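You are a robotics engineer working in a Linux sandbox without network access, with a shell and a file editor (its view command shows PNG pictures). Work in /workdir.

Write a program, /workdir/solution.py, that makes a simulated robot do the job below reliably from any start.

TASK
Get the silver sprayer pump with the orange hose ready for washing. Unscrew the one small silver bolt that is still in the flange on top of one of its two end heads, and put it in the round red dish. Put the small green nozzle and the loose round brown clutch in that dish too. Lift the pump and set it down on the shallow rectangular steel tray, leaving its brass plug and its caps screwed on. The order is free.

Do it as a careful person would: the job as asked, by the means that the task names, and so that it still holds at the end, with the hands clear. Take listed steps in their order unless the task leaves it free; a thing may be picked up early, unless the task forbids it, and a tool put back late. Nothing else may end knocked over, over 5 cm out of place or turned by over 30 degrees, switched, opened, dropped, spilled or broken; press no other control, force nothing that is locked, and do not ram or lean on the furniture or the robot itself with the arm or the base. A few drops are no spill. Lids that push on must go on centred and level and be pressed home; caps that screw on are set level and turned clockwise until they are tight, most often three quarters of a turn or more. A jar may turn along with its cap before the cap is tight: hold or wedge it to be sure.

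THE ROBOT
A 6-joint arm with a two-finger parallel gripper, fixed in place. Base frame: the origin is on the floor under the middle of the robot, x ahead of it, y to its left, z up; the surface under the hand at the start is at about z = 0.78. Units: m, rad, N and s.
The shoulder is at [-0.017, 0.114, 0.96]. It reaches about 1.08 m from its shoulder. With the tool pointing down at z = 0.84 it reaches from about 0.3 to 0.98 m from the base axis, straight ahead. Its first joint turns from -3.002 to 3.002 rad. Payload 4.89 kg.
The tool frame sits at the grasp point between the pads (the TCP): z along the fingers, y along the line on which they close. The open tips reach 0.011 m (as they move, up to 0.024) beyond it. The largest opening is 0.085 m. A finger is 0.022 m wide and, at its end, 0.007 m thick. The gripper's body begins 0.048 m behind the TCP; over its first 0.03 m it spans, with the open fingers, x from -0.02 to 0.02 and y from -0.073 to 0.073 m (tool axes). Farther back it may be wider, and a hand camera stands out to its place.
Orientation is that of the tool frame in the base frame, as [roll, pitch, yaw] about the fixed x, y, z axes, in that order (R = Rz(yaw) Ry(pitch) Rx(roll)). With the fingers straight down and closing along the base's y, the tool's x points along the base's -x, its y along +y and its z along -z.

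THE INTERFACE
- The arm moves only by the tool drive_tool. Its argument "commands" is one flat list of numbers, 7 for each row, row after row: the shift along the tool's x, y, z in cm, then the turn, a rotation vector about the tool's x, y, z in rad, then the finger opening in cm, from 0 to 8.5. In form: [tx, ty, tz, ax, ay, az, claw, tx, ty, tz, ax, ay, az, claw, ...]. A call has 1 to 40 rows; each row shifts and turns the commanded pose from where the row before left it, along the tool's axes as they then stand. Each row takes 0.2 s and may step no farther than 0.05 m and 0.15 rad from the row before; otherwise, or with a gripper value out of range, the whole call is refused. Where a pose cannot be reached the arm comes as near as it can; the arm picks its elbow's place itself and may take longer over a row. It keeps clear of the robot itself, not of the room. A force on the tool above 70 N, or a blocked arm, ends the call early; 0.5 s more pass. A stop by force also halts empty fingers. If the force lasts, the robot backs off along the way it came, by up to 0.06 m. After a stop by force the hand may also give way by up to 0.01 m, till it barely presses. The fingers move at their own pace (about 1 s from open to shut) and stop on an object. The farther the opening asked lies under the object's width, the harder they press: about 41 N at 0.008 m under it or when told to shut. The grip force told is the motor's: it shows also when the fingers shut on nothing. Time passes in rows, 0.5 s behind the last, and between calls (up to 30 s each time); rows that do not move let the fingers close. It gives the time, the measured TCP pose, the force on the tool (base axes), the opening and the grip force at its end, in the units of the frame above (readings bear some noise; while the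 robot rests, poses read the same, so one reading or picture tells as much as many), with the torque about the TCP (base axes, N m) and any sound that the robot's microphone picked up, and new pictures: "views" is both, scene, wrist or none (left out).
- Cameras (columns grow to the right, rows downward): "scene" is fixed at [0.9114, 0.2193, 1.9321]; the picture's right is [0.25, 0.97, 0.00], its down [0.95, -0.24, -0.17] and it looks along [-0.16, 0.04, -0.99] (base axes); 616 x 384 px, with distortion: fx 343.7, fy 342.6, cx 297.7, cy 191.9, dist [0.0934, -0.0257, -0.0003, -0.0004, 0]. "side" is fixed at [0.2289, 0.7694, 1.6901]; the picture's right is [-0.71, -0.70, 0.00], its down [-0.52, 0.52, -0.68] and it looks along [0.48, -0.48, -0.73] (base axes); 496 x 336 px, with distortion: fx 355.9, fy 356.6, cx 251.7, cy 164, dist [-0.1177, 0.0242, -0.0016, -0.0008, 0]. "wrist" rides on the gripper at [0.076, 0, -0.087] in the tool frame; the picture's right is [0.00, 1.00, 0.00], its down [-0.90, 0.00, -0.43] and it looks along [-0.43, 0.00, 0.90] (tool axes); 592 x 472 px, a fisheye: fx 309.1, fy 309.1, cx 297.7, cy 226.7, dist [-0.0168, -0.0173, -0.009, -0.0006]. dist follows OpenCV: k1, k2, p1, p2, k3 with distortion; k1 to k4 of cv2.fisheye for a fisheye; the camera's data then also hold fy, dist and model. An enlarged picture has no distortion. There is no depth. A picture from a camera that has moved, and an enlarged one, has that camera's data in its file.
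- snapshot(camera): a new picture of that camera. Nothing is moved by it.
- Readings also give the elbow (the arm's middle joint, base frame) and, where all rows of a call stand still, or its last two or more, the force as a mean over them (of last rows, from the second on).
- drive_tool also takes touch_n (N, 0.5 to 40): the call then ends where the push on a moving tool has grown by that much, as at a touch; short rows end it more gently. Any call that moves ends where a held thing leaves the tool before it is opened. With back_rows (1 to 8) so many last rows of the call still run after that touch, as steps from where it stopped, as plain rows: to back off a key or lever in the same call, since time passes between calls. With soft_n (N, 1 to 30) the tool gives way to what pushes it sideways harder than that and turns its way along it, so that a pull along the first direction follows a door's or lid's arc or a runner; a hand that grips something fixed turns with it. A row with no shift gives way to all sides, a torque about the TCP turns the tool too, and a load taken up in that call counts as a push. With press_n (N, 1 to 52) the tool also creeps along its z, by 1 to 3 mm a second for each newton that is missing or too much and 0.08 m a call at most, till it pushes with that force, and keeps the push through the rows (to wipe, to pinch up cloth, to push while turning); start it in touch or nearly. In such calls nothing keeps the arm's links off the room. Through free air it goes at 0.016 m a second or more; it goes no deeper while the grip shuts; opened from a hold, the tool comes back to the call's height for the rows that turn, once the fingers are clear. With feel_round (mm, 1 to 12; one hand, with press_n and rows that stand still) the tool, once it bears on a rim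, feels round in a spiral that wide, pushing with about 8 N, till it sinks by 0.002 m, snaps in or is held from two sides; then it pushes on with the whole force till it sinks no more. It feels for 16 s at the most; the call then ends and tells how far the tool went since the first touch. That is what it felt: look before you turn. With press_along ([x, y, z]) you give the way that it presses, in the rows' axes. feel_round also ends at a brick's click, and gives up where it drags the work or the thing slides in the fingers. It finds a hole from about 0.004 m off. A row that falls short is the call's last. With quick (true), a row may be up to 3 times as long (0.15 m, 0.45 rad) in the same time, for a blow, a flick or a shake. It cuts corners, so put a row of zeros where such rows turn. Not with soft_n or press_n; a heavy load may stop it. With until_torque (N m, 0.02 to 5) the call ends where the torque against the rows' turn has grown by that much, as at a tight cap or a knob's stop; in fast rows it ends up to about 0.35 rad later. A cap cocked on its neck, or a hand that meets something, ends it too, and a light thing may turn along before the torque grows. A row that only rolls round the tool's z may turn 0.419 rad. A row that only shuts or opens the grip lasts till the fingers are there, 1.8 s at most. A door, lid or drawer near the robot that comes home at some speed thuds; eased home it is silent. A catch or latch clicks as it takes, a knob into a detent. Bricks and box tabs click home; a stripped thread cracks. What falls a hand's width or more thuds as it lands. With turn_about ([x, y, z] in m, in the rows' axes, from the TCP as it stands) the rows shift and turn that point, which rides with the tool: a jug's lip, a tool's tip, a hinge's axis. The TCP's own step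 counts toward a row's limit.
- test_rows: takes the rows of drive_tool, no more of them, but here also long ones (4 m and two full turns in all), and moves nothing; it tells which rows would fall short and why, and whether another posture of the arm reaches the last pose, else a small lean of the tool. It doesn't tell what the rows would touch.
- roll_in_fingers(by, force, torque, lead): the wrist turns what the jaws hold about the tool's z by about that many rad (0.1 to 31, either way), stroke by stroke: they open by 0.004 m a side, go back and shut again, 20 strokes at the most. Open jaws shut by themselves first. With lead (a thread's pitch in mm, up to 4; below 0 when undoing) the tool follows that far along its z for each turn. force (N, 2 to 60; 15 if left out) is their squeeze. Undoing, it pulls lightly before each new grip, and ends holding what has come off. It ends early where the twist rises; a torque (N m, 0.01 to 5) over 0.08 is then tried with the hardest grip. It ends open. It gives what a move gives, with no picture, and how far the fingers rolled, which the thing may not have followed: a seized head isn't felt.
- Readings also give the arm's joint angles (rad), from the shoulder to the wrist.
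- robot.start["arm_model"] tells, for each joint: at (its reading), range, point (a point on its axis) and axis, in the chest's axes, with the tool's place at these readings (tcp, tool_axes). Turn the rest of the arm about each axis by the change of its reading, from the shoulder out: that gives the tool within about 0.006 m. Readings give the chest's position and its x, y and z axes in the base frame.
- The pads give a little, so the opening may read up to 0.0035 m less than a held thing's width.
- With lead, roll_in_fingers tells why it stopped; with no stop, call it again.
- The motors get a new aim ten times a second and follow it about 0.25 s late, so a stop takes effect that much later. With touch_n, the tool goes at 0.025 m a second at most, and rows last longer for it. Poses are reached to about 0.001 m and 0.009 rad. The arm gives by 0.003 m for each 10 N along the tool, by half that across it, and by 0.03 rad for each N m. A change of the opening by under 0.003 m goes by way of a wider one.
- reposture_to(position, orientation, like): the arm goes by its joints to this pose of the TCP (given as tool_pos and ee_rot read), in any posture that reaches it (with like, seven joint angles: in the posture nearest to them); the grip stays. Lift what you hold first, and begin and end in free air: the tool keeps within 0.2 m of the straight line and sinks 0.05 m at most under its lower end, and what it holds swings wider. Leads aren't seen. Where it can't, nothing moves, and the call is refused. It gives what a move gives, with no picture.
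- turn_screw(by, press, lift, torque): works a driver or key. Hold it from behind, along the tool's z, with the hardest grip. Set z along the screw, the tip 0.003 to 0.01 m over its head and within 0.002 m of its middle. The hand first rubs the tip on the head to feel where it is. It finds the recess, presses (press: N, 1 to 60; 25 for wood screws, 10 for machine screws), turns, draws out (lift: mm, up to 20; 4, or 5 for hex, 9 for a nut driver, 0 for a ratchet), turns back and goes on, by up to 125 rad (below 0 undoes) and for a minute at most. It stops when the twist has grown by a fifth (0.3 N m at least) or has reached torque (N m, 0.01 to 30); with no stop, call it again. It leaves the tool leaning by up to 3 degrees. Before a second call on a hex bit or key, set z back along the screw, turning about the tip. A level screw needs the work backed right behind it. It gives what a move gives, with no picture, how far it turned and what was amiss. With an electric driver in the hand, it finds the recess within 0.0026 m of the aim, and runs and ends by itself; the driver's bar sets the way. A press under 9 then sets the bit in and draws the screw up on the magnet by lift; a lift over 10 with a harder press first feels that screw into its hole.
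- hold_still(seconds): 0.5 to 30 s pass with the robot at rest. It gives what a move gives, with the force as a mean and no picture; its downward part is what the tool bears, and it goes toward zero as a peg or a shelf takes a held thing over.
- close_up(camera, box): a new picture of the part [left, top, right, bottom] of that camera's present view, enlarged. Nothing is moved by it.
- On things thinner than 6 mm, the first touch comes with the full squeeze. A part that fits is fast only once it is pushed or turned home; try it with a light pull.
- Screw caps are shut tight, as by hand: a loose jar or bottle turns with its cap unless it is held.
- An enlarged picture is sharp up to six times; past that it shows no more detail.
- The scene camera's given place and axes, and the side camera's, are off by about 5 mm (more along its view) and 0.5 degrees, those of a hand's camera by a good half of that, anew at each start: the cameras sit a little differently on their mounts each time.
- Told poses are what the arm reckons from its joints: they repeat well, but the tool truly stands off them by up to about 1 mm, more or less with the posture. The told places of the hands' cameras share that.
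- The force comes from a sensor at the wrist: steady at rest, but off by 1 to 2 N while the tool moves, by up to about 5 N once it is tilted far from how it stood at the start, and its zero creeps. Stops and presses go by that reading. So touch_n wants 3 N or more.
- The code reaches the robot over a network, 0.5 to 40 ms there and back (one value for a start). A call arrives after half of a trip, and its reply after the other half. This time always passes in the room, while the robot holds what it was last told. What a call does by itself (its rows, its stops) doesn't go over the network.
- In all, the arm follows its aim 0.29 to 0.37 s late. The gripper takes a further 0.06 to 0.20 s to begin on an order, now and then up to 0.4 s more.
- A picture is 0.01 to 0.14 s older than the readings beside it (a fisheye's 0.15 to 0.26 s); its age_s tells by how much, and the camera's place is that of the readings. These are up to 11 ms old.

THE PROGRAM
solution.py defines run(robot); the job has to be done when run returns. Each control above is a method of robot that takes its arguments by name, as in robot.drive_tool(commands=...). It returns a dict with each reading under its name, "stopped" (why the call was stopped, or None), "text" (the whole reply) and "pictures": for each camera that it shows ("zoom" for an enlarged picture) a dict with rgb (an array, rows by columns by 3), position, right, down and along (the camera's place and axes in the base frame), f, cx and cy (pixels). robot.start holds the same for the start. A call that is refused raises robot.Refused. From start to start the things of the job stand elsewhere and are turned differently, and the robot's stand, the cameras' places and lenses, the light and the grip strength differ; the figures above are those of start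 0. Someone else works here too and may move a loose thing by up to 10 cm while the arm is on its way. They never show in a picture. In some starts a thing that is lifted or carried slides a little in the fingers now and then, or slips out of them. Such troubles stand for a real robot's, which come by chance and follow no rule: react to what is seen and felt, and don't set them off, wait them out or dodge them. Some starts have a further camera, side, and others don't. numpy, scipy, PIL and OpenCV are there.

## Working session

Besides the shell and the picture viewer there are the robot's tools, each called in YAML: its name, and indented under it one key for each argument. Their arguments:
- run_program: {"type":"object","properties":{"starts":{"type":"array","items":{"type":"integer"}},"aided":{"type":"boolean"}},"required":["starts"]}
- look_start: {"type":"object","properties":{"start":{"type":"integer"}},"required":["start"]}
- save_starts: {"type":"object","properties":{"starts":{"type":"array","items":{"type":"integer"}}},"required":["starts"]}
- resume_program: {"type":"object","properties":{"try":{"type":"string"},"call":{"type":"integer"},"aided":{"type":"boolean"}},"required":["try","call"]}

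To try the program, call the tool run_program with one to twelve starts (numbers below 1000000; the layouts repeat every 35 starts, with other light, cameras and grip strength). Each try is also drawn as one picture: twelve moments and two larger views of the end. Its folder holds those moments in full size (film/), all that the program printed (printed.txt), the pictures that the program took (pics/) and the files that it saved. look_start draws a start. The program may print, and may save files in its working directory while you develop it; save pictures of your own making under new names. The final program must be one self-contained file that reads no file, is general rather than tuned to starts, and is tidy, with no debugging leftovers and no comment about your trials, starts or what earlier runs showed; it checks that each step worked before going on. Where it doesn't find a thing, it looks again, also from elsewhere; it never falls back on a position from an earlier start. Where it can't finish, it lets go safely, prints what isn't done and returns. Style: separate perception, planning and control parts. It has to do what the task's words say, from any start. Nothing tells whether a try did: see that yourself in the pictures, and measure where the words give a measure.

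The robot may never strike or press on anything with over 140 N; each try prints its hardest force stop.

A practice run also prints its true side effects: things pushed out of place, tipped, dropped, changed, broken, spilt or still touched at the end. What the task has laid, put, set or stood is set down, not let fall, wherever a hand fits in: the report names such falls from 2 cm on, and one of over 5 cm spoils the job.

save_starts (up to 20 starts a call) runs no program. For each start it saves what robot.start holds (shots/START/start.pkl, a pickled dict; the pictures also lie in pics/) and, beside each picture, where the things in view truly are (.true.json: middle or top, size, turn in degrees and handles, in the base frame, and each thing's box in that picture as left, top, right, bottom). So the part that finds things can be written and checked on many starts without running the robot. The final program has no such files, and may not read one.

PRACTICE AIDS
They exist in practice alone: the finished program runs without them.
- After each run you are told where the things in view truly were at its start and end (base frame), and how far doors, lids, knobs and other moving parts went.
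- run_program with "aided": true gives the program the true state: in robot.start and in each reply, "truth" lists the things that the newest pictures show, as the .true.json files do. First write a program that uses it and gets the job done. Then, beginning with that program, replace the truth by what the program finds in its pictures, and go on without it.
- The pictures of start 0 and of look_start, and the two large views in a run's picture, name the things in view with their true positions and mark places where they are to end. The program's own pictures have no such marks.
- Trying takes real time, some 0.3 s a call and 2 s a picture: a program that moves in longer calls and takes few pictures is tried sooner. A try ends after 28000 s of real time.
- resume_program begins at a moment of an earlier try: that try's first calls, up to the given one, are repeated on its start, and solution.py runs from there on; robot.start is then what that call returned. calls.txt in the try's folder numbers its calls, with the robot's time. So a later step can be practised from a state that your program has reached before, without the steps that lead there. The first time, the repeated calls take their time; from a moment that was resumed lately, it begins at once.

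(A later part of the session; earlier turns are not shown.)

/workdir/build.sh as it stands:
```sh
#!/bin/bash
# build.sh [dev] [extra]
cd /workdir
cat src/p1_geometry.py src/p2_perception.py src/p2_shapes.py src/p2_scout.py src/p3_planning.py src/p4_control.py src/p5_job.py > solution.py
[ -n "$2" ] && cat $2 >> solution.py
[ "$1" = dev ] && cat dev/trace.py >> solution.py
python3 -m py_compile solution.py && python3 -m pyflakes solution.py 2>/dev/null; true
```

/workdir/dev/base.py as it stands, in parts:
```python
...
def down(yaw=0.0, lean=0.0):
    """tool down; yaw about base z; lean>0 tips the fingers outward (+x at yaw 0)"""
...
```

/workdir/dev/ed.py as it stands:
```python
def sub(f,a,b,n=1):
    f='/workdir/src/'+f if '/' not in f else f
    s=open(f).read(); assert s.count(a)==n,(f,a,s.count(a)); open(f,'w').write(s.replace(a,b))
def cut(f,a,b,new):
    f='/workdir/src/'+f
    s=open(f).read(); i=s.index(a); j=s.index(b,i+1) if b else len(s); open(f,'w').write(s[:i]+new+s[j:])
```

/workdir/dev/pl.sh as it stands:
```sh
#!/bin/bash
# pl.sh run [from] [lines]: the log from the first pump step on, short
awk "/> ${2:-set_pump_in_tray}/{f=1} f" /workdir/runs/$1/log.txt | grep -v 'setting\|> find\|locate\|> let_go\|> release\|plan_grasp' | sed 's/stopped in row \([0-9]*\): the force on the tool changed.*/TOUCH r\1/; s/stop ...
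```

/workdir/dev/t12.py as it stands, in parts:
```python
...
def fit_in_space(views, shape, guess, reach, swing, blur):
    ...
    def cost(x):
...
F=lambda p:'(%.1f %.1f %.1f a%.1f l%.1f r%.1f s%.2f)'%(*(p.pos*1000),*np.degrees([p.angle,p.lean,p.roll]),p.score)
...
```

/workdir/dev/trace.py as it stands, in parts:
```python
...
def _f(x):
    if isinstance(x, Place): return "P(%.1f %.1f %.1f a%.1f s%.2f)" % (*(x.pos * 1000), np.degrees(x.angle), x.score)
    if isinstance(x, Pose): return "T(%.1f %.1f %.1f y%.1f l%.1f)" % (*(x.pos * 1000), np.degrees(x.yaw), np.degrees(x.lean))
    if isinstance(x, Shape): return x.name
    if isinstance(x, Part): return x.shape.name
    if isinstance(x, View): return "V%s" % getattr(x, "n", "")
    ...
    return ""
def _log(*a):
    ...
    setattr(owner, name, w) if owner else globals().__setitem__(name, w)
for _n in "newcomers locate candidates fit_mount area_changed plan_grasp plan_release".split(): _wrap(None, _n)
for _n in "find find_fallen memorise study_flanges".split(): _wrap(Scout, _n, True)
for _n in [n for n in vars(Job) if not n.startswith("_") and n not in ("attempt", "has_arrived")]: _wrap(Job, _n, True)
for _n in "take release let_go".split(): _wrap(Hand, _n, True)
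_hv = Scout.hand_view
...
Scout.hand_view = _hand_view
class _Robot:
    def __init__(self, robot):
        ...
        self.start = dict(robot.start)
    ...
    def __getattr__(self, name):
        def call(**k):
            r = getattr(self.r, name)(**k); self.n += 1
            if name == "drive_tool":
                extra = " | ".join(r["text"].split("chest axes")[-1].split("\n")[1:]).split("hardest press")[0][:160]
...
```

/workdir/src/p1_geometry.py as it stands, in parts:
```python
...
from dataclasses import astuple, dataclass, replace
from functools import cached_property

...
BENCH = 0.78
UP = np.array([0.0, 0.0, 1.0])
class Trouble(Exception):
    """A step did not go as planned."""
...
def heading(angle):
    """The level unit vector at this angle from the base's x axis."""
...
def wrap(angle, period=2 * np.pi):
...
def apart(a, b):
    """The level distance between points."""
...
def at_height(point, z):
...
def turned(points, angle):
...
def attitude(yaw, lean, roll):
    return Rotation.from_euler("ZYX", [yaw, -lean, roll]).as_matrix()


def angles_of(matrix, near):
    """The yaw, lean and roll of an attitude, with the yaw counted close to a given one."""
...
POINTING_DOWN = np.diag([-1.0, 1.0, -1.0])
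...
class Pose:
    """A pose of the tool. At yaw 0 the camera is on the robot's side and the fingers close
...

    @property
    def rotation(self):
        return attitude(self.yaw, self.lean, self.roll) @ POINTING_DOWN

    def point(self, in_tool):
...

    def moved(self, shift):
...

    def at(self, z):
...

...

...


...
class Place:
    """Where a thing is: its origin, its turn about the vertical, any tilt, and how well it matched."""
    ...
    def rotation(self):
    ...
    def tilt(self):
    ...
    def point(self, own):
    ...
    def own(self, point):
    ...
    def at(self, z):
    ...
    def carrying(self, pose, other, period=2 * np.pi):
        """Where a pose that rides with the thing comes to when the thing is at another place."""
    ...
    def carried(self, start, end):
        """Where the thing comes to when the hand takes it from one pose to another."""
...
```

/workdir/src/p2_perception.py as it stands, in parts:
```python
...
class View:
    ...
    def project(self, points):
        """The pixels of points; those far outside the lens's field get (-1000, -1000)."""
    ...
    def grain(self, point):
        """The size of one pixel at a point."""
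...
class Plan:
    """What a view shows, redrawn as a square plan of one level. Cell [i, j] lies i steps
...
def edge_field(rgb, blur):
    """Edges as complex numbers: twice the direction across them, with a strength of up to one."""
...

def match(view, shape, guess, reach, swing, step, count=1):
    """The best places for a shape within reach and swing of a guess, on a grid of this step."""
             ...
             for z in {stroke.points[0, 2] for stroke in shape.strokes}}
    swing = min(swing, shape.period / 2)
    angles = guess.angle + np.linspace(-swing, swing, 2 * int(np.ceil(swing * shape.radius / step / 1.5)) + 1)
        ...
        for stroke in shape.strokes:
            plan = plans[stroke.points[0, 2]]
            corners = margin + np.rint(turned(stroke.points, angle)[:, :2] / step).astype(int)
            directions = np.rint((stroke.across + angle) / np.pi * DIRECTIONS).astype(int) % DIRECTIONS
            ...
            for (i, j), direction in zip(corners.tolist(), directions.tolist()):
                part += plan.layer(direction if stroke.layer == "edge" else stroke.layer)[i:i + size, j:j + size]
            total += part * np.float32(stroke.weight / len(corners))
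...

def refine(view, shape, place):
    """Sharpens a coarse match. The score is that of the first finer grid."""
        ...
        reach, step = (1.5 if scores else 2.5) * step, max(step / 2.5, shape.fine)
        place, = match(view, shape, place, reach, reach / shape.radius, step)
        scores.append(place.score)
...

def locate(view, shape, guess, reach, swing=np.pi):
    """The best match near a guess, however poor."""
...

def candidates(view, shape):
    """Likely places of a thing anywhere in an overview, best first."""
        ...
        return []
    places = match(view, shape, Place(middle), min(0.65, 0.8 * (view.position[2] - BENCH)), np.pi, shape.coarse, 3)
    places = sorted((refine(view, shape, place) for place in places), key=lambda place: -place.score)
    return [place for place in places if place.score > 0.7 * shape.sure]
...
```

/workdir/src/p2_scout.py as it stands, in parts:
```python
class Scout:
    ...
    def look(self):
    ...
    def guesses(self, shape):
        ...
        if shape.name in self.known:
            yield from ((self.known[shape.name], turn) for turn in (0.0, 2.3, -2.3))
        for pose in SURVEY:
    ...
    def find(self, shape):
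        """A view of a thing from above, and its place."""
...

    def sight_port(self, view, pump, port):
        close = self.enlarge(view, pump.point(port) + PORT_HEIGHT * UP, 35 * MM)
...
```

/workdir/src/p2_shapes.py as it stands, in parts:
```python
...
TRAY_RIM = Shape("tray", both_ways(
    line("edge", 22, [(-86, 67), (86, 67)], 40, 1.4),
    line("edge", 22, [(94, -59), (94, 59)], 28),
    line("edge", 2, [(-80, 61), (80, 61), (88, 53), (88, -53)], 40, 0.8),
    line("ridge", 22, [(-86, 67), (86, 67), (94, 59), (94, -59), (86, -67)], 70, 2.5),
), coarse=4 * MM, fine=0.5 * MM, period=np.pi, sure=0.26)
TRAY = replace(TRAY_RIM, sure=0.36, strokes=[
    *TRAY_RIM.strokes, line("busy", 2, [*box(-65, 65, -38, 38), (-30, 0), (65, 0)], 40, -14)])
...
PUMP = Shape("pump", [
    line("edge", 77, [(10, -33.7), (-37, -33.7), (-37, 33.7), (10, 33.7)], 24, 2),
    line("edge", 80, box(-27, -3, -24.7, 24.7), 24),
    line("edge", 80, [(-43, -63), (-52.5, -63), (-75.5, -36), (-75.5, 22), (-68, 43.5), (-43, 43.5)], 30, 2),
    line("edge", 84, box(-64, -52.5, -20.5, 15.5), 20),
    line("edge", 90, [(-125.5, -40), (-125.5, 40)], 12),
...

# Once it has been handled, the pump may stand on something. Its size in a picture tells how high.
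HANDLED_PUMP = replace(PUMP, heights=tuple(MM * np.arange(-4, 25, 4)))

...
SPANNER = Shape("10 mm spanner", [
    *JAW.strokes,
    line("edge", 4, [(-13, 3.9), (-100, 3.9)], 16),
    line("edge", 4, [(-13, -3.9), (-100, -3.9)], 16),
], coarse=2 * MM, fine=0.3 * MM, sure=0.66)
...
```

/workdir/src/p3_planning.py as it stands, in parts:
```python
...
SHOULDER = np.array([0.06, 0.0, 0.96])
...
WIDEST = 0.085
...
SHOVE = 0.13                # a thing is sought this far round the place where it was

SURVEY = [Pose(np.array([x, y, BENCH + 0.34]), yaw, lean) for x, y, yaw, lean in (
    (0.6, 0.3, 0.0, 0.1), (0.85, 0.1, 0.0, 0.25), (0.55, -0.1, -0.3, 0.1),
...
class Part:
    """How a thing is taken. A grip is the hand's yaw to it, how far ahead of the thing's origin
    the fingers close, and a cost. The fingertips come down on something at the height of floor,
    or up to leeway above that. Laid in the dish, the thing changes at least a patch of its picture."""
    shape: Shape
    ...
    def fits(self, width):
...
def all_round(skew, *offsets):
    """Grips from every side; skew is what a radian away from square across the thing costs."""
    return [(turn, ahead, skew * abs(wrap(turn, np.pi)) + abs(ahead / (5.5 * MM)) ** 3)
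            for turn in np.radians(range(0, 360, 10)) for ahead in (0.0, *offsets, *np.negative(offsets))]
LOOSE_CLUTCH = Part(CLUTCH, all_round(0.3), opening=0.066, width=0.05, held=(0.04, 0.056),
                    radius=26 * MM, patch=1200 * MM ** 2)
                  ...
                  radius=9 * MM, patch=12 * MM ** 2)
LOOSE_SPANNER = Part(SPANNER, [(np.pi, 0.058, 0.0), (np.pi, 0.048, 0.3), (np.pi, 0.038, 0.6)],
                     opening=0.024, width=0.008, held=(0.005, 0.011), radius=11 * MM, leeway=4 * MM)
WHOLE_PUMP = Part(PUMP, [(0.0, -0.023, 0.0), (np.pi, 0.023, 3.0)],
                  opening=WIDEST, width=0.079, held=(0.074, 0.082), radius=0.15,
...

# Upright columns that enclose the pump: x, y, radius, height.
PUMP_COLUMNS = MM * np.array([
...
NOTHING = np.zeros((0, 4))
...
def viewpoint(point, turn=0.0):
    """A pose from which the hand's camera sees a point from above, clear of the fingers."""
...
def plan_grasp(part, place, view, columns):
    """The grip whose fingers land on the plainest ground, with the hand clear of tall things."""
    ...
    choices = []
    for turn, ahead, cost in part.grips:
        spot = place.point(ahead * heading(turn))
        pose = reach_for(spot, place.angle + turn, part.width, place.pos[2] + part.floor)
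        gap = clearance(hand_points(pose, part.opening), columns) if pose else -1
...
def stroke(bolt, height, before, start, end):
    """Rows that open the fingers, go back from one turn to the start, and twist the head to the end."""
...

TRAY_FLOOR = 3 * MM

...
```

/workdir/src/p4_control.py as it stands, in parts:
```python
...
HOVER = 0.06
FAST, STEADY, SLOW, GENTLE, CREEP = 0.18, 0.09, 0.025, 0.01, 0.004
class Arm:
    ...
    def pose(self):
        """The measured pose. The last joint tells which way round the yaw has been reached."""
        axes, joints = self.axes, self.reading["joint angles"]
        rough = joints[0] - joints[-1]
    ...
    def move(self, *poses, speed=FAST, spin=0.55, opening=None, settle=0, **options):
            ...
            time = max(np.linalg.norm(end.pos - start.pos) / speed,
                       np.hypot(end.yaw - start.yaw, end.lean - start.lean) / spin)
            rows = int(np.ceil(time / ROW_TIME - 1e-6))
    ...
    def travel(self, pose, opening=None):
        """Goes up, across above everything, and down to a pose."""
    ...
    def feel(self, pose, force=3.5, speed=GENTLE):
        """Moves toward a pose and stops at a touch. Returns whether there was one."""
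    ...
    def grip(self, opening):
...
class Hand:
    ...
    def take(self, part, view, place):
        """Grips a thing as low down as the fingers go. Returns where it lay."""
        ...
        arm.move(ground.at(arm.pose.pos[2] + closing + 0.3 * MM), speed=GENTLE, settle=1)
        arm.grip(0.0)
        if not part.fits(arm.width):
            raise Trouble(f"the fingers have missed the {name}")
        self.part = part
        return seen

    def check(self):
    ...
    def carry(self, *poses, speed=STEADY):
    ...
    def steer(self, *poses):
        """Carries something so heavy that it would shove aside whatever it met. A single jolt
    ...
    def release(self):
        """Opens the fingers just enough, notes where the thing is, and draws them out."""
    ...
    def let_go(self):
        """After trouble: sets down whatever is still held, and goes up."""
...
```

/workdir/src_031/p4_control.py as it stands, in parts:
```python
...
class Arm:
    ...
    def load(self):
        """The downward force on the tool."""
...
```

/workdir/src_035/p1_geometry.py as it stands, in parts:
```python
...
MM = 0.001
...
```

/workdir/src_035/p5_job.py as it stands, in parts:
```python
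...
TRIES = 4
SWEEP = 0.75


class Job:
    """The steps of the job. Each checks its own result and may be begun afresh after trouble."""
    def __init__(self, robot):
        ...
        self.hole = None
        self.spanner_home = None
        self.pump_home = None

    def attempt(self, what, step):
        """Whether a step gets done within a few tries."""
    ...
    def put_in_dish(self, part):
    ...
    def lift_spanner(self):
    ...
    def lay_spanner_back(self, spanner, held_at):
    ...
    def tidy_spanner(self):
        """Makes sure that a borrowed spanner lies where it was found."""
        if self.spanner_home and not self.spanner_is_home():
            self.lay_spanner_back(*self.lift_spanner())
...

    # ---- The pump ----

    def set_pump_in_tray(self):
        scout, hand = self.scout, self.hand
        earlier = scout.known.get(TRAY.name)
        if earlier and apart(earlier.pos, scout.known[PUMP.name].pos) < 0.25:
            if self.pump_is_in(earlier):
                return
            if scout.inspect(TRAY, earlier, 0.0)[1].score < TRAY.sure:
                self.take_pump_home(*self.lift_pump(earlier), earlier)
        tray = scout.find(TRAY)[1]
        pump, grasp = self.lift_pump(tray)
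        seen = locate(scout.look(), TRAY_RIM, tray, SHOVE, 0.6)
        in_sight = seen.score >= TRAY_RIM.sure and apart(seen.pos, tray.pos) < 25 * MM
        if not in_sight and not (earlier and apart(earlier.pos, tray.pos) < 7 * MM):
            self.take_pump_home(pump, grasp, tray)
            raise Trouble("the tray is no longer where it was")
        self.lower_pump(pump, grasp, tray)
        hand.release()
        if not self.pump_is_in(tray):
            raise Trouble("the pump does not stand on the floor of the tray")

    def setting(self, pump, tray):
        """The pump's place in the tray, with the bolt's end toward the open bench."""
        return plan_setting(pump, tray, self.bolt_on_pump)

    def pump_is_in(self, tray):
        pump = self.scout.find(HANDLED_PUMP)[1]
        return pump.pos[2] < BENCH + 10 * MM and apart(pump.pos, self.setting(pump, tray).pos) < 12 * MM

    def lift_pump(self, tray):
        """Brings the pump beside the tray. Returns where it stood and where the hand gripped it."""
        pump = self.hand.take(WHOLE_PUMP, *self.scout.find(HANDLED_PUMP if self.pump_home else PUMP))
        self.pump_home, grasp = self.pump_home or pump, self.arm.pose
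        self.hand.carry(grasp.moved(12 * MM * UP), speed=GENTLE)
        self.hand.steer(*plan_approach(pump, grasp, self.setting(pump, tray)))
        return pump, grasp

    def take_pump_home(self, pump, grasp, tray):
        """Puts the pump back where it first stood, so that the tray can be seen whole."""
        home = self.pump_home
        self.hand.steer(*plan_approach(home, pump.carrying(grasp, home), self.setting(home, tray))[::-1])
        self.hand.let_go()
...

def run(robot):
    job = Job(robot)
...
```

View /workdir/v/a.png

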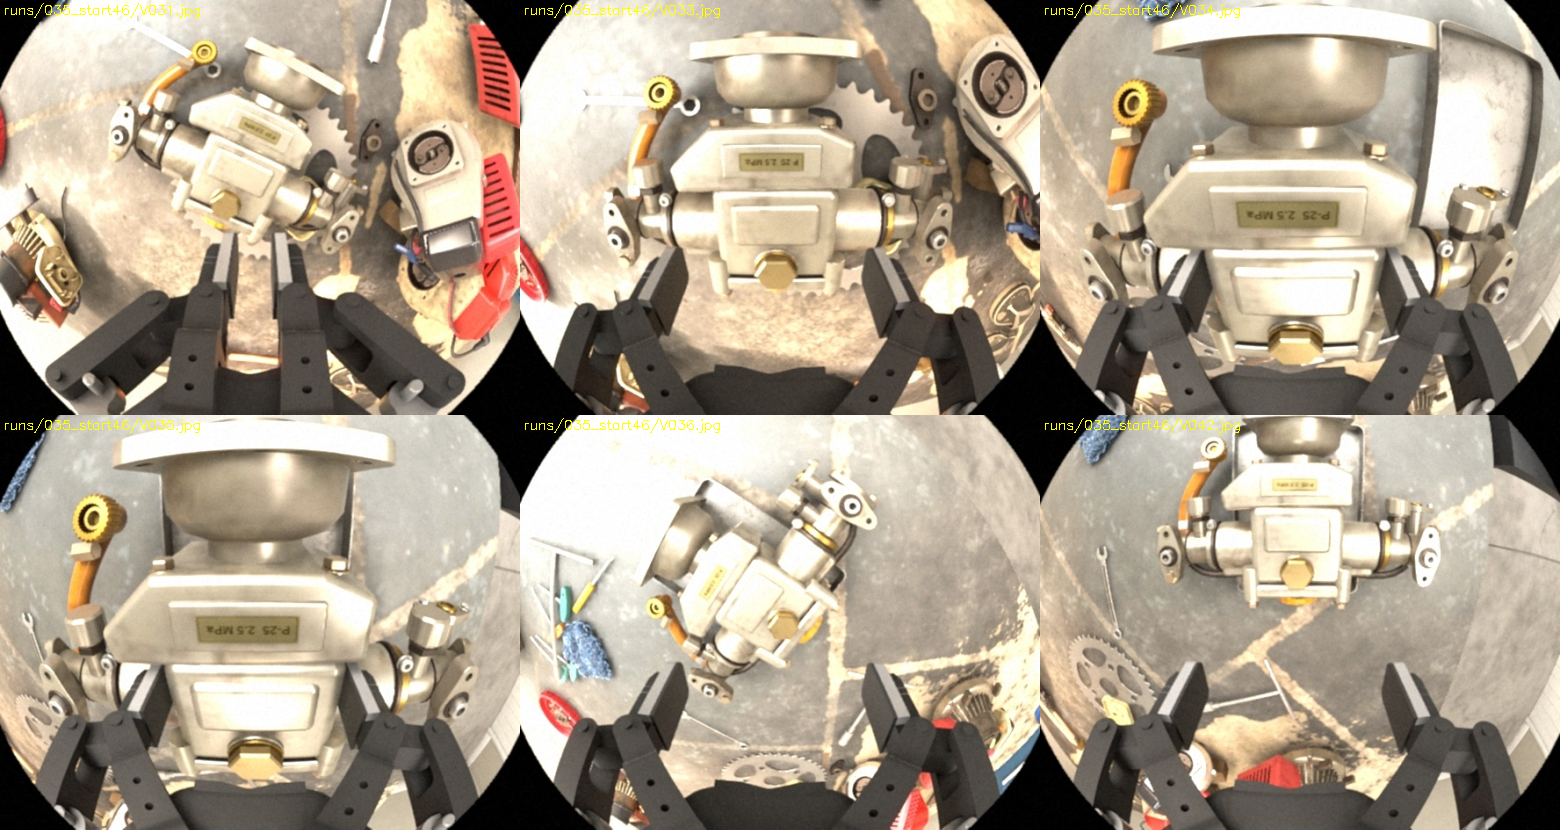

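```bash
cd /workdir && cat > dev/t13.py <<'EOF'
__name__='x'
exec(open('/workdir/dev/t12.py').read())
for run in ('035_start40','035_start41','035_start53','035_start46','035_start54','035_start42','035_start43','035_start47','034_start20'):
    L=open('runs/%s/log.txt'%run).read()
    # study_flanges: find view then aligned view
    for blk in L.split('> study_flanges')[1:3]:
        m=re.search(r'find -> \[V(\d+) P\((\S+) (\S+) (\S+) a(\S+) s(\S+)\)',blk)
        k=re.search(r'locate V(\d+) port',blk)
        if not m or not k: continue
        n,x,y,z,a,s=m.groups(); n=int(n); n2=int(k.group(1))-1
        vs=[load(run,n),load(run,n2)]
        g=Place(MM*np.array([float(x),float(y),780]),np.radians(float(a)))
        t=time.time(); p=fit_in_space(vs,PUMP,g,20*MM,0.35,2*MM); q=fit_in_space(vs,PUMP,p,4*MM,0.08,0.8*MM)
        print(run[4:],n,n2,'base %.0f'%(1000*np.linalg.norm(vs[0].position-vs[1].position)),F(p),F(q),'%.1fs'%(time.time()-t))
EOF
python3 dev/t13.py
```

```text
start40 0 2 base 39 (804.5 529.8 777.7 a7.8 l-0.2 r-0.7 s0.41) (806.0 530.0 779.3 a8.0 l0.7 r-0.4 s0.49) 2.0s
start40 51 53 base 58 (738.5 452.2 779.1 a0.5 l-0.9 r1.0 s0.42) (741.1 449.9 781.8 a0.1 l0.9 r-0.2 s0.49) 1.7s
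start41 0 2 base 36 (802.8 527.3 773.7 a7.7 l-1.7 r-0.3 s0.40) (805.6 528.0 775.4 a7.8 l0.1 r-0.1 s0.47) 1.7s
start41 56 58 base 47 (452.6 302.9 785.7 a89.1 l-8.4 r-0.2 s0.40) (452.7 304.1 786.2 a89.2 l-7.9 r-0.1 s0.43) 1.8s
start53 0 2 base 36 (802.3 427.1 781.7 a7.8 l-1.9 r-0.3 s0.41) (805.2 428.1 782.6 a7.8 l0.1 r-0.0 s0.44) 1.7s
start53 47 49 base 46 (449.0 231.4 791.9 a91.9 l5.7 r-0.1 s0.39) (449.3 232.2 791.9 a91.5 l6.6 r0.1 s0.35) 1.7s
start46 0 2 base 31 (807.0 477.1 777.7 a7.8 l-2.0 r0.0 s0.36) (807.8 476.3 781.3 a7.6 l-1.0 r-0.7 s0.34) 1.7s
start46 40 42 base 50 (448.9 266.4 781.3 a90.1 l1.1 r0.2 s0.34) (449.3 265.2 781.6 a90.0 l-0.2 r-0.1 s0.30) 1.8s
start54 0 2 base 34 (804.0 481.1 778.6 a8.0 l-1.1 r0.1 s0.42) (806.7 481.4 780.1 a7.9 l0.7 r0.1 s0.49) 1.6s
start54 46 48 base 52 (449.4 270.6 781.7 a89.4 l2.1 r-0.1 s0.40) (449.8 268.7 781.6 a89.4 l0.0 r-0.3 s0.37) 1.6s
start42 0 2 base 39 (803.1 430.1 778.6 a7.8 l-0.8 r-0.2 s0.43) (805.4 430.8 779.9 a7.9 l0.9 r0.1 s0.48) 1.7s
start42 41 43 base 52 (449.9 223.8 787.9 a89.2 l6.7 r-1.2 s0.39) (449.9 222.5 785.3 a88.9 l6.0 r-1.1 s0.36) 1.7s
start43 0 2 base 42 (807.5 480.6 777.5 a7.9 l-0.4 r-0.0 s0.41) (809.5 480.4 779.2 a7.8 l0.8 r-0.3 s0.48) 1.7s
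start43 47 49 base 51 (449.0 267.7 781.5 a89.2 l1.0 r-0.3 s0.41) (449.3 266.9 781.5 a89.4 l0.0 r-0.0 s0.42) 2.0s
start47 0 2 base 30 (804.4 479.8 780.2 a7.9 l0.5 r-0.4 s0.40) (805.2 480.4 781.3 a8.0 l0.9 r0.1 s0.47) 1.7s
start47 40 42 base 49 (446.6 268.2 782.8 a89.6 l1.7 r0.4 s0.38) (447.2 265.2 782.1 a89.7 l-1.1 r0.2 s0.36) 1.7s
start20 0 2 base 29 (801.6 476.5 780.2 a7.9 l-1.1 r-1.2 s0.39) (805.9 477.5 781.2 a7.8 l1.7 r-0.7 s0.40) 1.8s
start20 40 42 base 51 (448.6 276.2 788.1 a89.5 l7.2 r-1.2 s0.39) (446.9 270.6 782.0 a89.5 l2.6 r-0.3 s0.35) 1.8s
```

```bash
cd /workdir && cat >> dev/t13.py <<'EOF'
EOF
cat > dev/t14.py <<'EOF'
__name__='x'
exec(open('/workdir/dev/t12.py').read())
def ov(v,p):
    im=cv2.resize(v.rgb[...,::-1],None,fx=1.5,fy=1.5,interpolation=cv2.INTER_CUBIC)
    for s in PUMP.strokes:
        if s.layer!='edge': continue
        for u in (v.project(p.point(s.points))+0.5)*1.5-0.5: cv2.circle(im,(int(round(u[0]*8)),int(round(u[1]*8))),8,(0,255,0),-1,cv2.LINE_AA,3)
    return im[:520,100:800]
rows=[]
for run,ns,g in (('035_start42',(41,43),(449.9,222.5,89)),('034_start20',(40,42),(447,270,89.5))):
    vs=[load(run,n) for n in ns]; g=Place(MM*np.array([g[0],g[1],782]),np.radians(g[2]))
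    p=fit_in_space(vs,PUMP,g,20*MM,0.35,2*MM); q=fit_in_space(vs,PUMP,p,4*MM,0.08,0.8*MM); print(F(q))
    rows.append(np.hstack([ov(v,q) for v in vs]))
cv2.imwrite('v/a.png',np.vstack(rows))
EOF
python3 dev/t14.py; cat runs/035_start42/printed.txt; dev/pl.sh 035_start42 lower_pump 12
```

```text
(447.7 214.8 781.0 a89.5 l-1.2 r0.1 s0.37)
(446.8 268.4 781.9 a89.7 l0.4 r-0.1 s0.36)
While trying to unscrew the bolt and put it in the dish: what the fingers held has slipped out.
While trying to unscrew the bolt and put it in the dish: what the fingers held has slipped out.
 154.0 > lower_pump P(805.4 429.9 780.0 a8.0 s0.56) T(782.0 426.1 859.5 y8.0 l-0.1) P(449.8 180.3 780.0 a89.9 s0.57)
 154.0 . #92 rows 35 touch -> [448.1 192.4 900.3] F[ -0.1 0.1 -21.6] Mz 0.00 w79.2 
 162.8 . #93 rows 2 -> [448.1 192.3 900.3] F[ 0.1 0.3 -21.5] Mz 0.01 w79.2 
 163.8 . #95 rows 3 -> [448.1 192.4 900.3] F[ 0. 0.1 -21.7] Mz 0.01 w79.2 
 165.8 . #96 rows 26 touch -> [447.3 193. 861.5] F[ -0.8 0.1 -20.2] Mz 0.00 w79.2 TOUCH r24
 171.1 . #97 rows 3 -> [447.4 193. 861.6] F[ 0.4 -0.2 0.4] Mz 0.01 w85.2 
 172.3 . #98 rows 6 -> [447. 193.1 891.1] F[-0.2 -0.1 0.1] Mz 0.00 w85.2 
 174.2 > pump_is_in P(449.8 180.3 780.0 a89.9 s0.57)
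 174.2 . #99 rows 16 -> [421.7 206. 999.5] F[0. 0.5 0.5] Mz -0.01 w85.2 
 178.0 find -> [V37 P(445.1 216.9 784.0 a90.0 s0.50)] 
 178.0 pump_is_in -> True 
 178.0 > put_in_dish bolt
```

View /workdir/v/a.png

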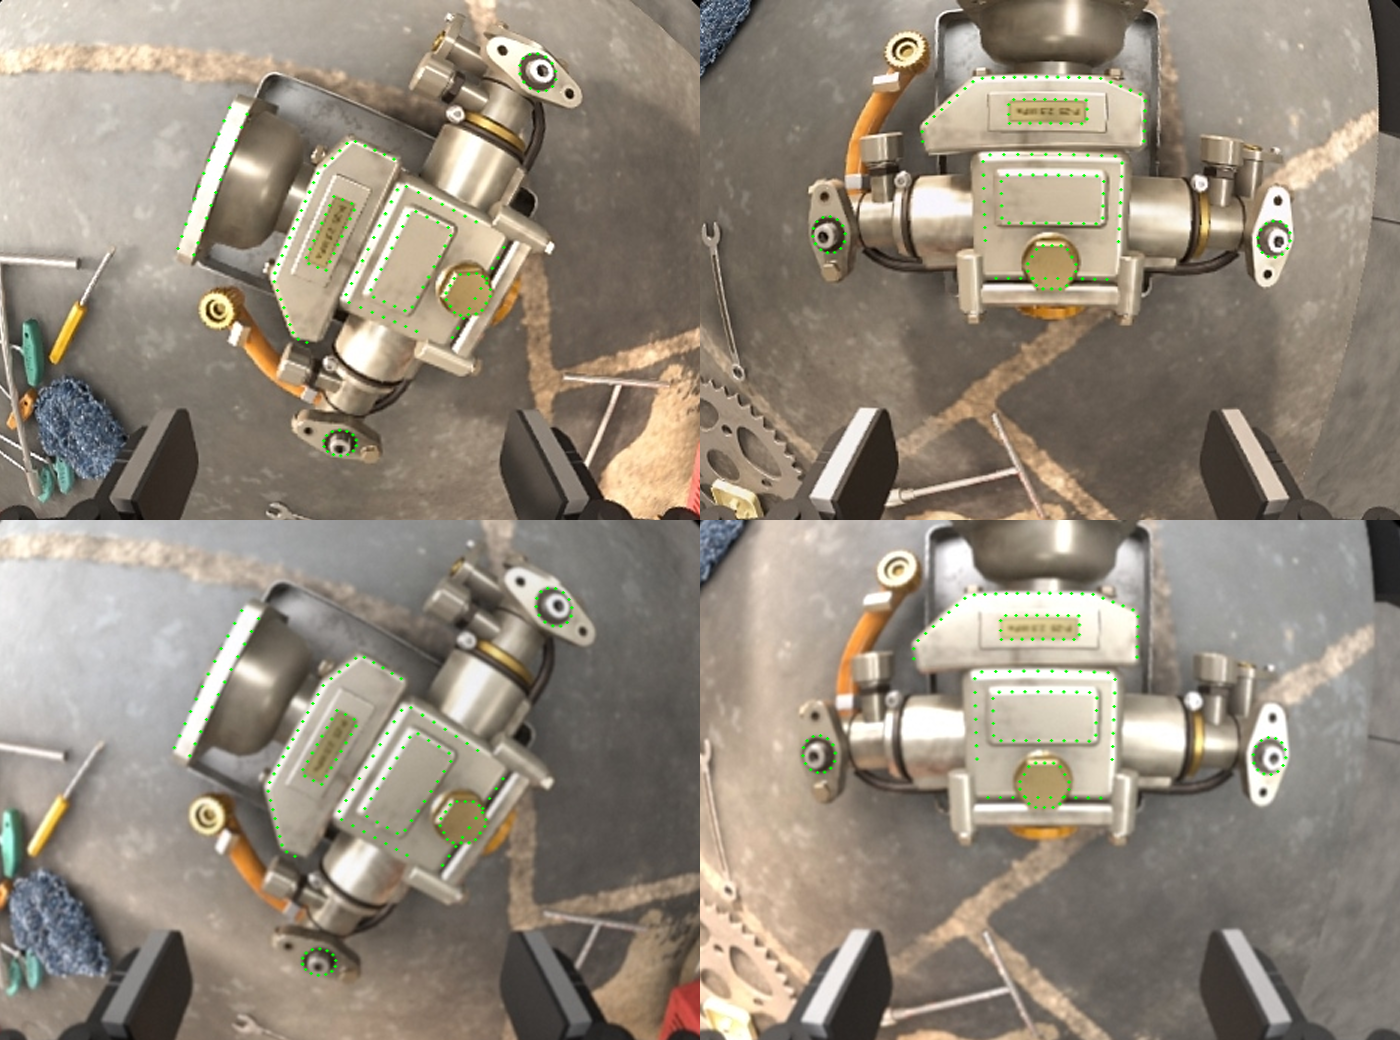

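```bash
cd /workdir && cat > /tmp/e1.py <<'EOF'
exec(open('/workdir/dev/ed.py').read())
# ---- perception ----
cut('p2_perception.py','def match(view, shape','    swing = min(swing', '''def match(views, shape, guess, reach, swing, step, count=1):
    """The best places for a shape within reach and swing of a guess, on a grid of this step."""
    cells, margin = int(np.ceil(reach / step)), int(shape.radius / step) + 2
    plans = {z: [Plan(view, guess.pos + z * UP, cells + margin, step, 1.5 * shape.fine) for view in views]
             for z in {stroke.points[0, 2] for stroke in shape.strokes}}

    @lru_cache(maxsize=None)
    def layer(z, name):
        return np.mean([plan.layer(name) for plan in plans[z]], axis=0)

''')
sub('p2_perception.py','''            plan = plans[stroke.points[0, 2]]
''','''            z = stroke.points[0, 2]
''')
sub('p2_perception.py','part += plan.layer(direction if','part += layer(z, direction if')
sub('p2_perception.py','def refine(view, shape','def refine(views, shape')
sub('p2_perception.py','place, = match(view, shape','place, = match(views, shape')
cut('p2_perception.py','def locate(view','def candidates','''def locate(views, shape, guess, reach, swing=np.pi):
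    """The best match near a guess, however poor, in one view or in a list of them."""
    views = views if isinstance(views, list) else [views]
    best, second = match(views, shape, guess, reach, swing, shape.coarse, count=2)
    places = [best, second] if second.score > 0.6 * best.score else [best]
    return max((refine(views, shape, place) for place in places), key=lambda place: place.score)


def fit_in_space(views, shape, guess, reach, swing, blur):
    """The place and tilt, within reach and swing of a guess, at which a shape's edges agree best with some views."""
    strokes = [stroke for stroke in shape.strokes if stroke.layer == "edge"]
    points = np.vstack([stroke.points for stroke in strokes])
    along = np.array([heading(across + np.pi / 2) for stroke in strokes for across in stroke.across])
    weights = np.concatenate([np.full(len(stroke.points), stroke.weight / len(stroke.points)) for stroke in strokes])
    pivot = np.average(points, axis=0, weights=weights)
    dashes, centre = np.stack([points, points + MM * along]) - pivot, guess.point(pivot)
    angles = np.array([guess.angle, guess.lean, guess.roll])
    fields = [edge_field(view.rgb, max(0.7, blur / view.grain(centre))) for view in views]
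    fields = [np.dstack([field.real, field.imag]).astype(np.float32) for field in fields]

    def mismatch(changes):
        axes = attitude(*(angles[:, None] + changes[3:]))
        placed = centre + changes[:3].T[:, None] + dashes[:, None] @ axes.transpose(0, 2, 1)
        agreement = []
        for view, field in zip(views, fields):
            start, end = view.project(placed).astype(np.float32)
            edges = cv2.remap(field, start, None, cv2.INTER_LINEAR) @ [1, 1j]
            agreement.append(-(edges * np.exp(-2j * np.angle((end - start) @ [1j, 1]))).real)
        return -np.average(np.mean(agreement, axis=0), axis=-1, weights=weights)

    best = differential_evolution(mismatch, [(-reach, reach)] * 3 + [(-swing, swing)] * 3, popsize=20, maxiter=80,
                                  tol=0, mutation=(0.3, 0.8), recombination=0.9, seed=0, polish=False,
                                  vectorized=True, updating="deferred")
    angles += best.x[3:]
    return Place(centre + best.x[:3] - attitude(*angles) @ pivot, *angles, score=-best.fun)


''')
sub('p2_perception.py','places = match(view, shape, Place(middle)','places = match([view], shape, Place(middle)')
sub('p2_perception.py','sorted((refine(view, shape, place)','sorted((refine([view], shape, place)')
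sub('p1_geometry.py','from functools import cached_property','from functools import cached_property, lru_cache')
sub('p1_geometry.py','[yaw, -lean, roll]).as_matrix()','np.transpose([yaw, -lean, roll])).as_matrix()')
# ---- scout ----
sub('p2_scout.py','for turn in (0.0, 2.3, -2.3))','for turn in ALL_ROUND)')
sub('p2_scout.py','''    def sight_port(''','''    def size_up_pump(self):
        """Views of the pump from three sides, and its place and tilt."""
        pump, views = self.find(TILTED_PUMP)[1], []
        for turn in ALL_ROUND:
            self.arm.travel(viewpoint(pump.point(PUMP.middle * (1, 1, 0.5)), turn), WIDEST)
            views.append(self.look())
        pump = fit_in_space(views, PUMP, pump, 20 * MM, 0.3, 2 * MM)
        pump = fit_in_space(views, PUMP, pump, 4 * MM, 0.06, 0.8 * MM)
        if pump.score < 0.2:
            raise Trouble("the views of the pump do not agree")
        self.known[PUMP.name] = pump
        return views, pump

    def sight_port(''')
sub('p2_shapes.py','''# Once it has been handled, the pump may stand on something. Its size in a picture tells how high.
HANDLED_PUMP = replace(PUMP, heights=tuple(MM * np.arange(-4, 25, 4)))''','''# A pump that rests on something is nearer to the camera, and matches less well.
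TILTED_PUMP = replace(PUMP, heights=tuple(MM * np.arange(0, 25, 6)), sure=0.28)''')
# ---- planning ----
sub('p3_planning.py','''SURVEY = ''','''ALL_ROUND = (0.0, 2.3, -2.3)
SURVEY = ''')
sub('p3_planning.py','''A grip is the hand's yaw to it, how far ahead of the thing's origin
    the fingers close, and a cost. The fingertips come down on something at the height of floor,
    or up to leeway above that.''','''A grip is the hand's yaw to it, the spot in the thing's own axes round
    which the fingers close, and a cost. The fingertips come down on something at the height of floor,
    or up to leeway above that.''')
sub('p3_planning.py','return [(turn, ahead, skew','return [(turn, ahead * heading(turn), skew')
sub('p3_planning.py','[(np.pi, 0.058, 0.0), (np.pi, 0.048, 0.3), (np.pi, 0.038, 0.6)]','[(np.pi, (-0.058 + 0.01 * step, 0, 0), 0.3 * step) for step in range(3)]')
cut('p3_planning.py','WHOLE_PUMP = ','# Upright columns','''EMPTY_TRAY = Part(TRAY_RIM, [(turn, (0, side, 0), 0.0) for turn in (0, np.pi) for side in (-0.064, 0.064)],
                  opening=0.03, width=0.004, held=(-0.001, 0.012), radius=0.115, floor=2 * MM)
WHOLE_PUMP = Part(PUMP, [(0.0, (-0.023, 0, 0), 0.0), (np.pi, (-0.023, 0, 0), 3.0)],
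                  opening=WIDEST, width=0.079, held=(0.074, 0.082), radius=0.15, floor=63 * MM, weight=22.0)

''')
sub('p3_planning.py','''    for turn, ahead, cost in part.grips:
        spot = place.point(ahead * heading(turn))
''','''    for turn, own, cost in part.grips:
        spot = place.point(own)
''')
cut('p3_planning.py','TRAY_FLOOR = ',None,'''TRAY_FLOOR = BENCH + 2 * MM
PUMP_LIFTED = BENCH + 36 * MM


def plan_setting(pump, tray, outer):
    """Where the pump stands in the tray: its feet lengthwise on the floor, its heads over the
    sides, and its outer point (in its own axes) away from the robot."""
    angle = max((tray.angle, tray.angle + np.pi), key=lambda angle: turned(outer, angle) @ (tray.pos - SHOULDER))
    return Place(at_height(tray.pos, TRAY_FLOOR) + 40 * MM * heading(angle), pump.angle + wrap(angle - pump.angle))


def stands_at(pump, goal):
    return pump.tilt < 0.055 and pump.pos[2] < goal.pos[2] + 7 * MM and apart(pump.pos, goal.pos) < 15 * MM


def plan_approach(start, goal):
    """Places at which the pump is lifted, drawn out lengthwise from among its neighbours, and
    beside its goal, where the hand's camera sees the tray past it."""
    lifted = Place(at_height(start.pos, PUMP_LIFTED), start.angle)
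    sides = [Place(goal.point((0.03, side * 0.17, 0)), goal.angle).at(PUMP_LIFTED) for side in (1, -1)]
    beside = max(sides, key=lambda place: apart(place.pos, SHOULDER))
    drawn = Place(lifted.point((0, np.clip(lifted.own(beside.pos)[1], -0.08, 0.08), 0)), start.angle)
    return [lifted, drawn, beside]


def out_of_place(place, home, period=2 * np.pi):
    return apart(place.pos, home.pos) > 0.03 or abs(wrap(place.angle - home.angle, period)) > 0.25
''')
# ---- control ----
cut('p4_control.py','        axes, joints = self.axes','    @property\n    def width','''        joints = self.reading["joint angles"]
        return Pose(np.array(self.reading["tool_pos"]), *angles_of(self.axes @ POINTING_DOWN, joints[0] - joints[-1]))

''')
sub('p4_control.py','np.hypot(end.yaw - start.yaw, end.lean - start.lean) / spin)','np.linalg.norm([end.yaw - start.yaw, end.lean - start.lean, end.roll - start.roll]) / spin)')
sub('p4_control.py','''        arm.grip(0.0)
        if not part.fits(arm.width):
            raise Trouble(f"the fingers have missed the {name}")
        self.part = part
        return seen
''','''        self.close_on(part)
        return seen

    def take_pump(self, view, pump):
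        """Grips the crank case square on, in the corner between the gear case and the cylinders, where
        the fingers get deepest and nearest to the centre of weight. Returns where the pump stood."""
        arm, level = self.arm, Place(pump.pos, pump.angle)
        grasp = plan_grasp(WHOLE_PUMP, level, view, NOTHING)
        arm.travel(level.carrying(grasp.moved(HOVER * UP), pump), WIDEST)
        seen = fit_in_space([self.scout.look()], PUMP, pump, 2 * MM, 0.015, 0.8 * MM)
        if seen.score < 0.2:
            raise Trouble("the pump is no longer where it was")
        grasp, (ahead, _, up) = level.carrying(grasp, seen), seen.rotation.T
        arm.move(grasp.moved(HOVER * up), speed=SLOW)
        if arm.feel(grasp.moved(6 * MM * up), force=6, speed=SLOW):
            raise Trouble("the fingers do not get round the pump")
        arm.feel(arm.aim.moved(-10 * MM * ahead), force=3, speed=CREEP)
        arm.move(arm.aim.moved(0.5 * MM * ahead), settle=1)
        arm.feel(arm.aim.moved(-14 * MM * up), speed=1.5 * CREEP)
        arm.move(arm.aim.moved(2.6 * MM * up), settle=1)
        self.close_on(WHOLE_PUMP)
        return seen

    def close_on(self, part):
        self.arm.grip(0.0)
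        if not part.fits(self.arm.width):
            raise Trouble(f"the fingers have missed the {part.shape.name}")
        self.part = part
''')
# ---- job ----
sub('p5_job.py','''        self.spanner_home = None
        self.pump_home = None
''','''        self.spanner_home = self.pump_home = self.tray_home = None
''')
cut('p5_job.py','        if self.spanner_home and not self.spanner_is_home','    # ---- The pump','''        if self.spanner_home and out_of_place(self.scout.find(SPANNER)[1], self.spanner_home):
            self.lay_spanner_back(*self.lift_spanner())
            if out_of_place(self.scout.find(SPANNER)[1], self.spanner_home):
                raise Trouble("the spanner is out of its place")

''')
cut('p5_job.py','    def set_pump_in_tray','def run(robot)','''    def set_pump_in_tray(self):
        """Moves the pump until it is seen standing level in the tray, and the tray in its place."""
        for _ in range(5):
            views, pump = self.scout.size_up_pump()
            self.pump_home = self.pump_home or pump
            if self.tray_home is None or apart(pump.pos, self.tray_home.pos) > 0.22:
                self.bring_pump(views[0], pump)
                continue
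            tray = locate(views, TRAY_RIM, self.tray_home, 0.04, 0.35)
            if tray.score < TRAY_UNDER_PUMP or out_of_place(tray, self.tray_home, np.pi):
                self.take_pump_home(*self.lift_pump(views[0], pump), self.tray_home)
            elif stands_at(pump, self.setting(pump, tray)):
                return
            else:
                self.lower_pump(*self.lift_pump(views[0], pump), self.setting(pump, tray))
        raise Trouble("the pump does not stand on the floor of the tray")

    def setting(self, pump, tray):
        """The pump's place in the tray, with the bolt's end toward the open bench."""
        return plan_setting(pump, tray, self.bolt_on_pump)

    def bring_pump(self, view, pump):
        tray = self.tidy_tray()
        goal = self.setting(pump, tray)
        pump, grasp = self.lift_pump(view, pump)
        self.hand.steer(*(pump.carrying(grasp, place) for place in plan_approach(pump, goal)))
        if self.tray_home is None:
            seen = locate(self.scout.look(), TRAY_RIM, tray, SHOVE, 0.6)
            if seen.score < TRAY_RIM.sure or apart(seen.pos, tray.pos) > 25 * MM:
                return self.take_pump_home(pump, grasp, tray)
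        self.lower_pump(pump, grasp, goal)

    def tidy_tray(self):
        """The place of the empty tray, which is first drawn back if the pump has shoved it."""
        view, tray = self.scout.find(TRAY)
        if self.tray_home and out_of_place(tray, self.tray_home, np.pi):
            tray = self.hand.take(EMPTY_TRAY, view, tray)
            self.hand.steer(tray.carrying(self.arm.aim, self.tray_home, np.pi))
            self.hand.release()
            tray = self.scout.find(TRAY)[1]
            if out_of_place(tray, self.tray_home, np.pi):
                raise Trouble("the tray is out of its place")
        return tray

    def lift_pump(self, view, pump):
        """Lifts the pump and levels it. Returns where it stood and where the hand gripped it."""
        pump, grasp = self.hand.take_pump(view, pump), self.arm.pose
        self.hand.carry(grasp.moved(12 * MM * UP), speed=GENTLE)
        self.hand.steer(pump.carrying(grasp, Place(at_height(pump.pos, PUMP_LIFTED), pump.angle)))
        return pump, grasp

    def take_pump_home(self, pump, grasp, tray):
        """Puts the pump back where it first stood, so that the tray can be seen whole."""
        way = plan_approach(self.pump_home, self.setting(self.pump_home, tray))
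        self.hand.steer(*(pump.carrying(grasp, place) for place in reversed(way)))
        self.hand.let_go()

    def lower_pump(self, pump, grasp, goal):
        """Brings the pump over its goal, allows for any slide in the fingers, and sets it down."""
        arm, hand = self.arm, self.hand
        self.tray_home = self.tray_home or self.scout.known[TRAY.name]
        hand.steer(pump.carrying(grasp, goal.at(PUMP_LIFTED)))
        seen = fit_in_space([self.scout.look()], PUMP, pump.carried(grasp, arm.pose), 12 * MM, 0.12, 1.2 * MM)
        if seen.score > 0.25:
            hand.carry(seen.carrying(arm.pose, goal.at(PUMP_LIFTED)), speed=SLOW)
        hand.let_go()


''')
sub('p5_job.py','SWEEP = 0.75\n','SWEEP = 0.75\nTRAY_UNDER_PUMP = 0.12\n')
sub('/workdir/dev/trace.py','"P(%.1f %.1f %.1f a%.1f s%.2f)" % (*(x.pos * 1000), np.degrees(x.angle), x.score)','"P(%.1f %.1f %.1f a%.1f%s s%.2f)" % (*(x.pos * 1000), np.degrees(x.angle), " l%.1f r%.1f" % (np.degrees(x.lean), np.degrees(x.roll)) if x.tilt else "", x.score)')
sub('/workdir/dev/trace.py','"newcomers locate candidates','"newcomers locate fit_in_space candidates')
sub('/workdir/dev/trace.py','memorise study_flanges"','memorise study_flanges size_up_pump"')
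sub('/workdir/dev/trace.py','"take release let_go"','"take take_pump release let_go"')
EOF
python3 /tmp/e1.py && ./build.sh && cat dev/dump.py | head -30; python3 - <<'EOF'
import json,glob
d=json.load(open(sorted(glob.glob('/workdir/shots/0/pics/*scene.true.json'))[0]))
for t in (d if isinstance(d,list) else d.get('things',d)): print(t if not isinstance(d,dict) else (t,d[t]))
EOF
```

```text
import pickle,sys,cv2,numpy as np,glob
def tile(ims,cols,w):
    o=[]
    for n,im in ims:
        s=w/im.shape[1]; im=cv2.resize(im,None,fx=s,fy=s,interpolation=cv2.INTER_CUBIC if s>1 else cv2.INTER_AREA)
        cv2.putText(im,n,(3,14),0,0.45,(0,255,255),1); o.append(im)
    H=max(i.shape[0] for i in o); o=[cv2.copyMakeBorder(i,0,H-i.shape[0],0,w-i.shape[1],0) for i in o]
    while len(o)%cols:o.append(np.zeros_like(o[0]))
    return np.vstack([np.hstack(o[i:i+cols]) for i in range(0,len(o),cols)])
def data():
    return {int(f.split('start')[1].split('/')[0]):pickle.load(open(f,'rb')) for f in sorted(glob.glob('runs/02[34]_*/data.pkl'))}Traceback (most recent call last):
  File "<stdin>", line 3, in <module>
TypeError: unhashable type: 'dict'
```

```bash
cd /workdir && python3 - <<'EOF'
import json,glob
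d=json.load(open(sorted(glob.glob('/workdir/shots/0/pics/*scene.true.json'))[0]))
print(type(d), list(d)[:5] if isinstance(d,dict) else '')
for t in (d if isinstance(d,list) else d.get('things',d)):
    if any(k in t['name'] for k in ('pump','drum','plug','cap','tray','10 mm','bolt')): print(t)
EOF
grep -n "truth" dev/collect.py dev/x*.py | head
```

```text
<class 'dict'> ['time_s', 'things']
{'name': 'sprayer pump', 'centre': [0.77, 0.525, 0.825], 'size': [0.294, 0.178, 0.09], 'yaw': -82.0, 'tilt': 0, 'foot_top_z': [0.78, 0.87], 'handles': [[0.813, 0.473, 0.825], [0.797, 0.588, 0.825]], 'box': [340, 154, 430, 223]}
{'name': 'steel parts tray', 'centre': [0.45, 0.28, 0.791], 'size': [0.19, 0.136, 0.022], 'yaw': -90.0, 'tilt': 0, 'foot_top_z': [0.78, 0.802], 'box': [252, 94, 314, 145]}
{'name': 'clutch drum', 'centre': [0.693, 0.514, 0.825], 'handles': [[0.679, 0.512, 0.825]], 'moves': 'turns', 'axis': [-0.99, -0.14, 0.0], 'pivot': [0.688, 0.514, 0.825], 'now': 0.0, 'shut_open': [0.0, 360.0]}
dev/collect.py:24:        for t in r['truth']:
dev/collect.py:28:        r=robot.snapshot(camera='wrist'); note(r); c=r['pictures']['wrist']; D[name]=dict(c,truth=dict(T),tool=(arm.reading['tool_pos'],arm.reading['ee_rot']))
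dev/collect.py:33:                D[name+'_z%d'%i]=dict(robot.close_up(camera='wrist',box=box)['pictures']['zoom'],truth=dict(T))
dev/x1.py:9:    def truths():
dev/x1.py:10:        return [t for t in robot.snapshot(camera="wrist")["truth"] if t["name"] == "head bolt" and abs(t["centre"][2] - 0.853) > 0.005]
dev/x1.py:11:    T = sorted(truths(), key=lambda t: apart(t["centre"], SHOULDER))
dev/x1.py:37:                arm.travel(viewpoint(spot)); tt = [t for t in truths() if apart(t["centre"], dish.pos) > 0.06]
dev/x2.py:27:            _log("TRUTH", [(t["centre"], t.get("yaw"), t.get("tilt")) for t in robot.snapshot(camera="wrist")["truth"] if t["name"] == name])
dev/x3.py:6:    def truth(tag):
dev/x3.py:7:        tr = robot.snapshot(camera="wrist").get("truth", [])
```

```bash
cd /workdir && cat > /tmp/e2.py <<'EOF'
exec(open('/workdir/dev/ed.py').read())
sub('/workdir/dev/trace.py','''            if name == "drive_tool":''','''            if name == "snapshot" and r.get("truth"): _truth(r["truth"])
            if name == "drive_tool":''')
sub('/workdir/dev/trace.py','class _Robot:','''_LAST = {}
def _truth(things):
    T = {t["name"]: t for t in things}; out = {}
    if "sprayer pump" in T and "clutch drum" in T:
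        p = T["sprayer pump"]; c = np.array(p["centre"]); x = c - T["clutch drum"]["pivot"]; y = np.subtract(*p["handles"][::-1]); y /= np.linalg.norm(y)
        x = x - (x @ y) * y; x /= np.linalg.norm(x); R = np.column_stack([x, y, np.cross(x, y)])
        out["pump"] = _f(Place(c + R @ (MM * np.array([35.3, 0.5, -45])), *angles_of(R, 0))) + " tilt %s" % p.get("tilt")
    for n in ("steel parts tray", "10 mm spanner"):
        if n in T: out[n] = "%s yaw %s tilt %s" % (T[n]["centre"], T[n].get("yaw"), T[n].get("tilt"))
    for n, v in out.items():
        if _LAST.get(n) != v: _log("TRUE", n, v); _LAST[n] = v
class _Robot:''')
EOF
python3 /tmp/e2.py
cat > dev/x5.py <<'EOF'


def run(robot):
    job = Job(robot)
    job.attempt("look", job.look_pump_over)
    job.put_in_dish(LOOSE_CLUTCH) if False else None
    job.attempt("pump", job.set_pump_in_tray)
    for dx, dy in ((-14, 0), (0, 45), (22, 0), (0, -25), (0, 100)):
        try:
            views, pump = job.scout.size_up_pump()
            goal = job.setting(pump, job.tray_home)
            _log("OFFSET", dx, dy)
            job.lower_pump(*job.lift_pump(views[0], pump), Place(goal.point((dx * MM, dy * MM, 0)), goal.angle))
        except Trouble as t:
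            print(t); job.hand.let_go()
        job.attempt("pump", job.set_pump_in_tray)
EOF
./build.sh dev dev/x5.py
```

```text
(no output)
```

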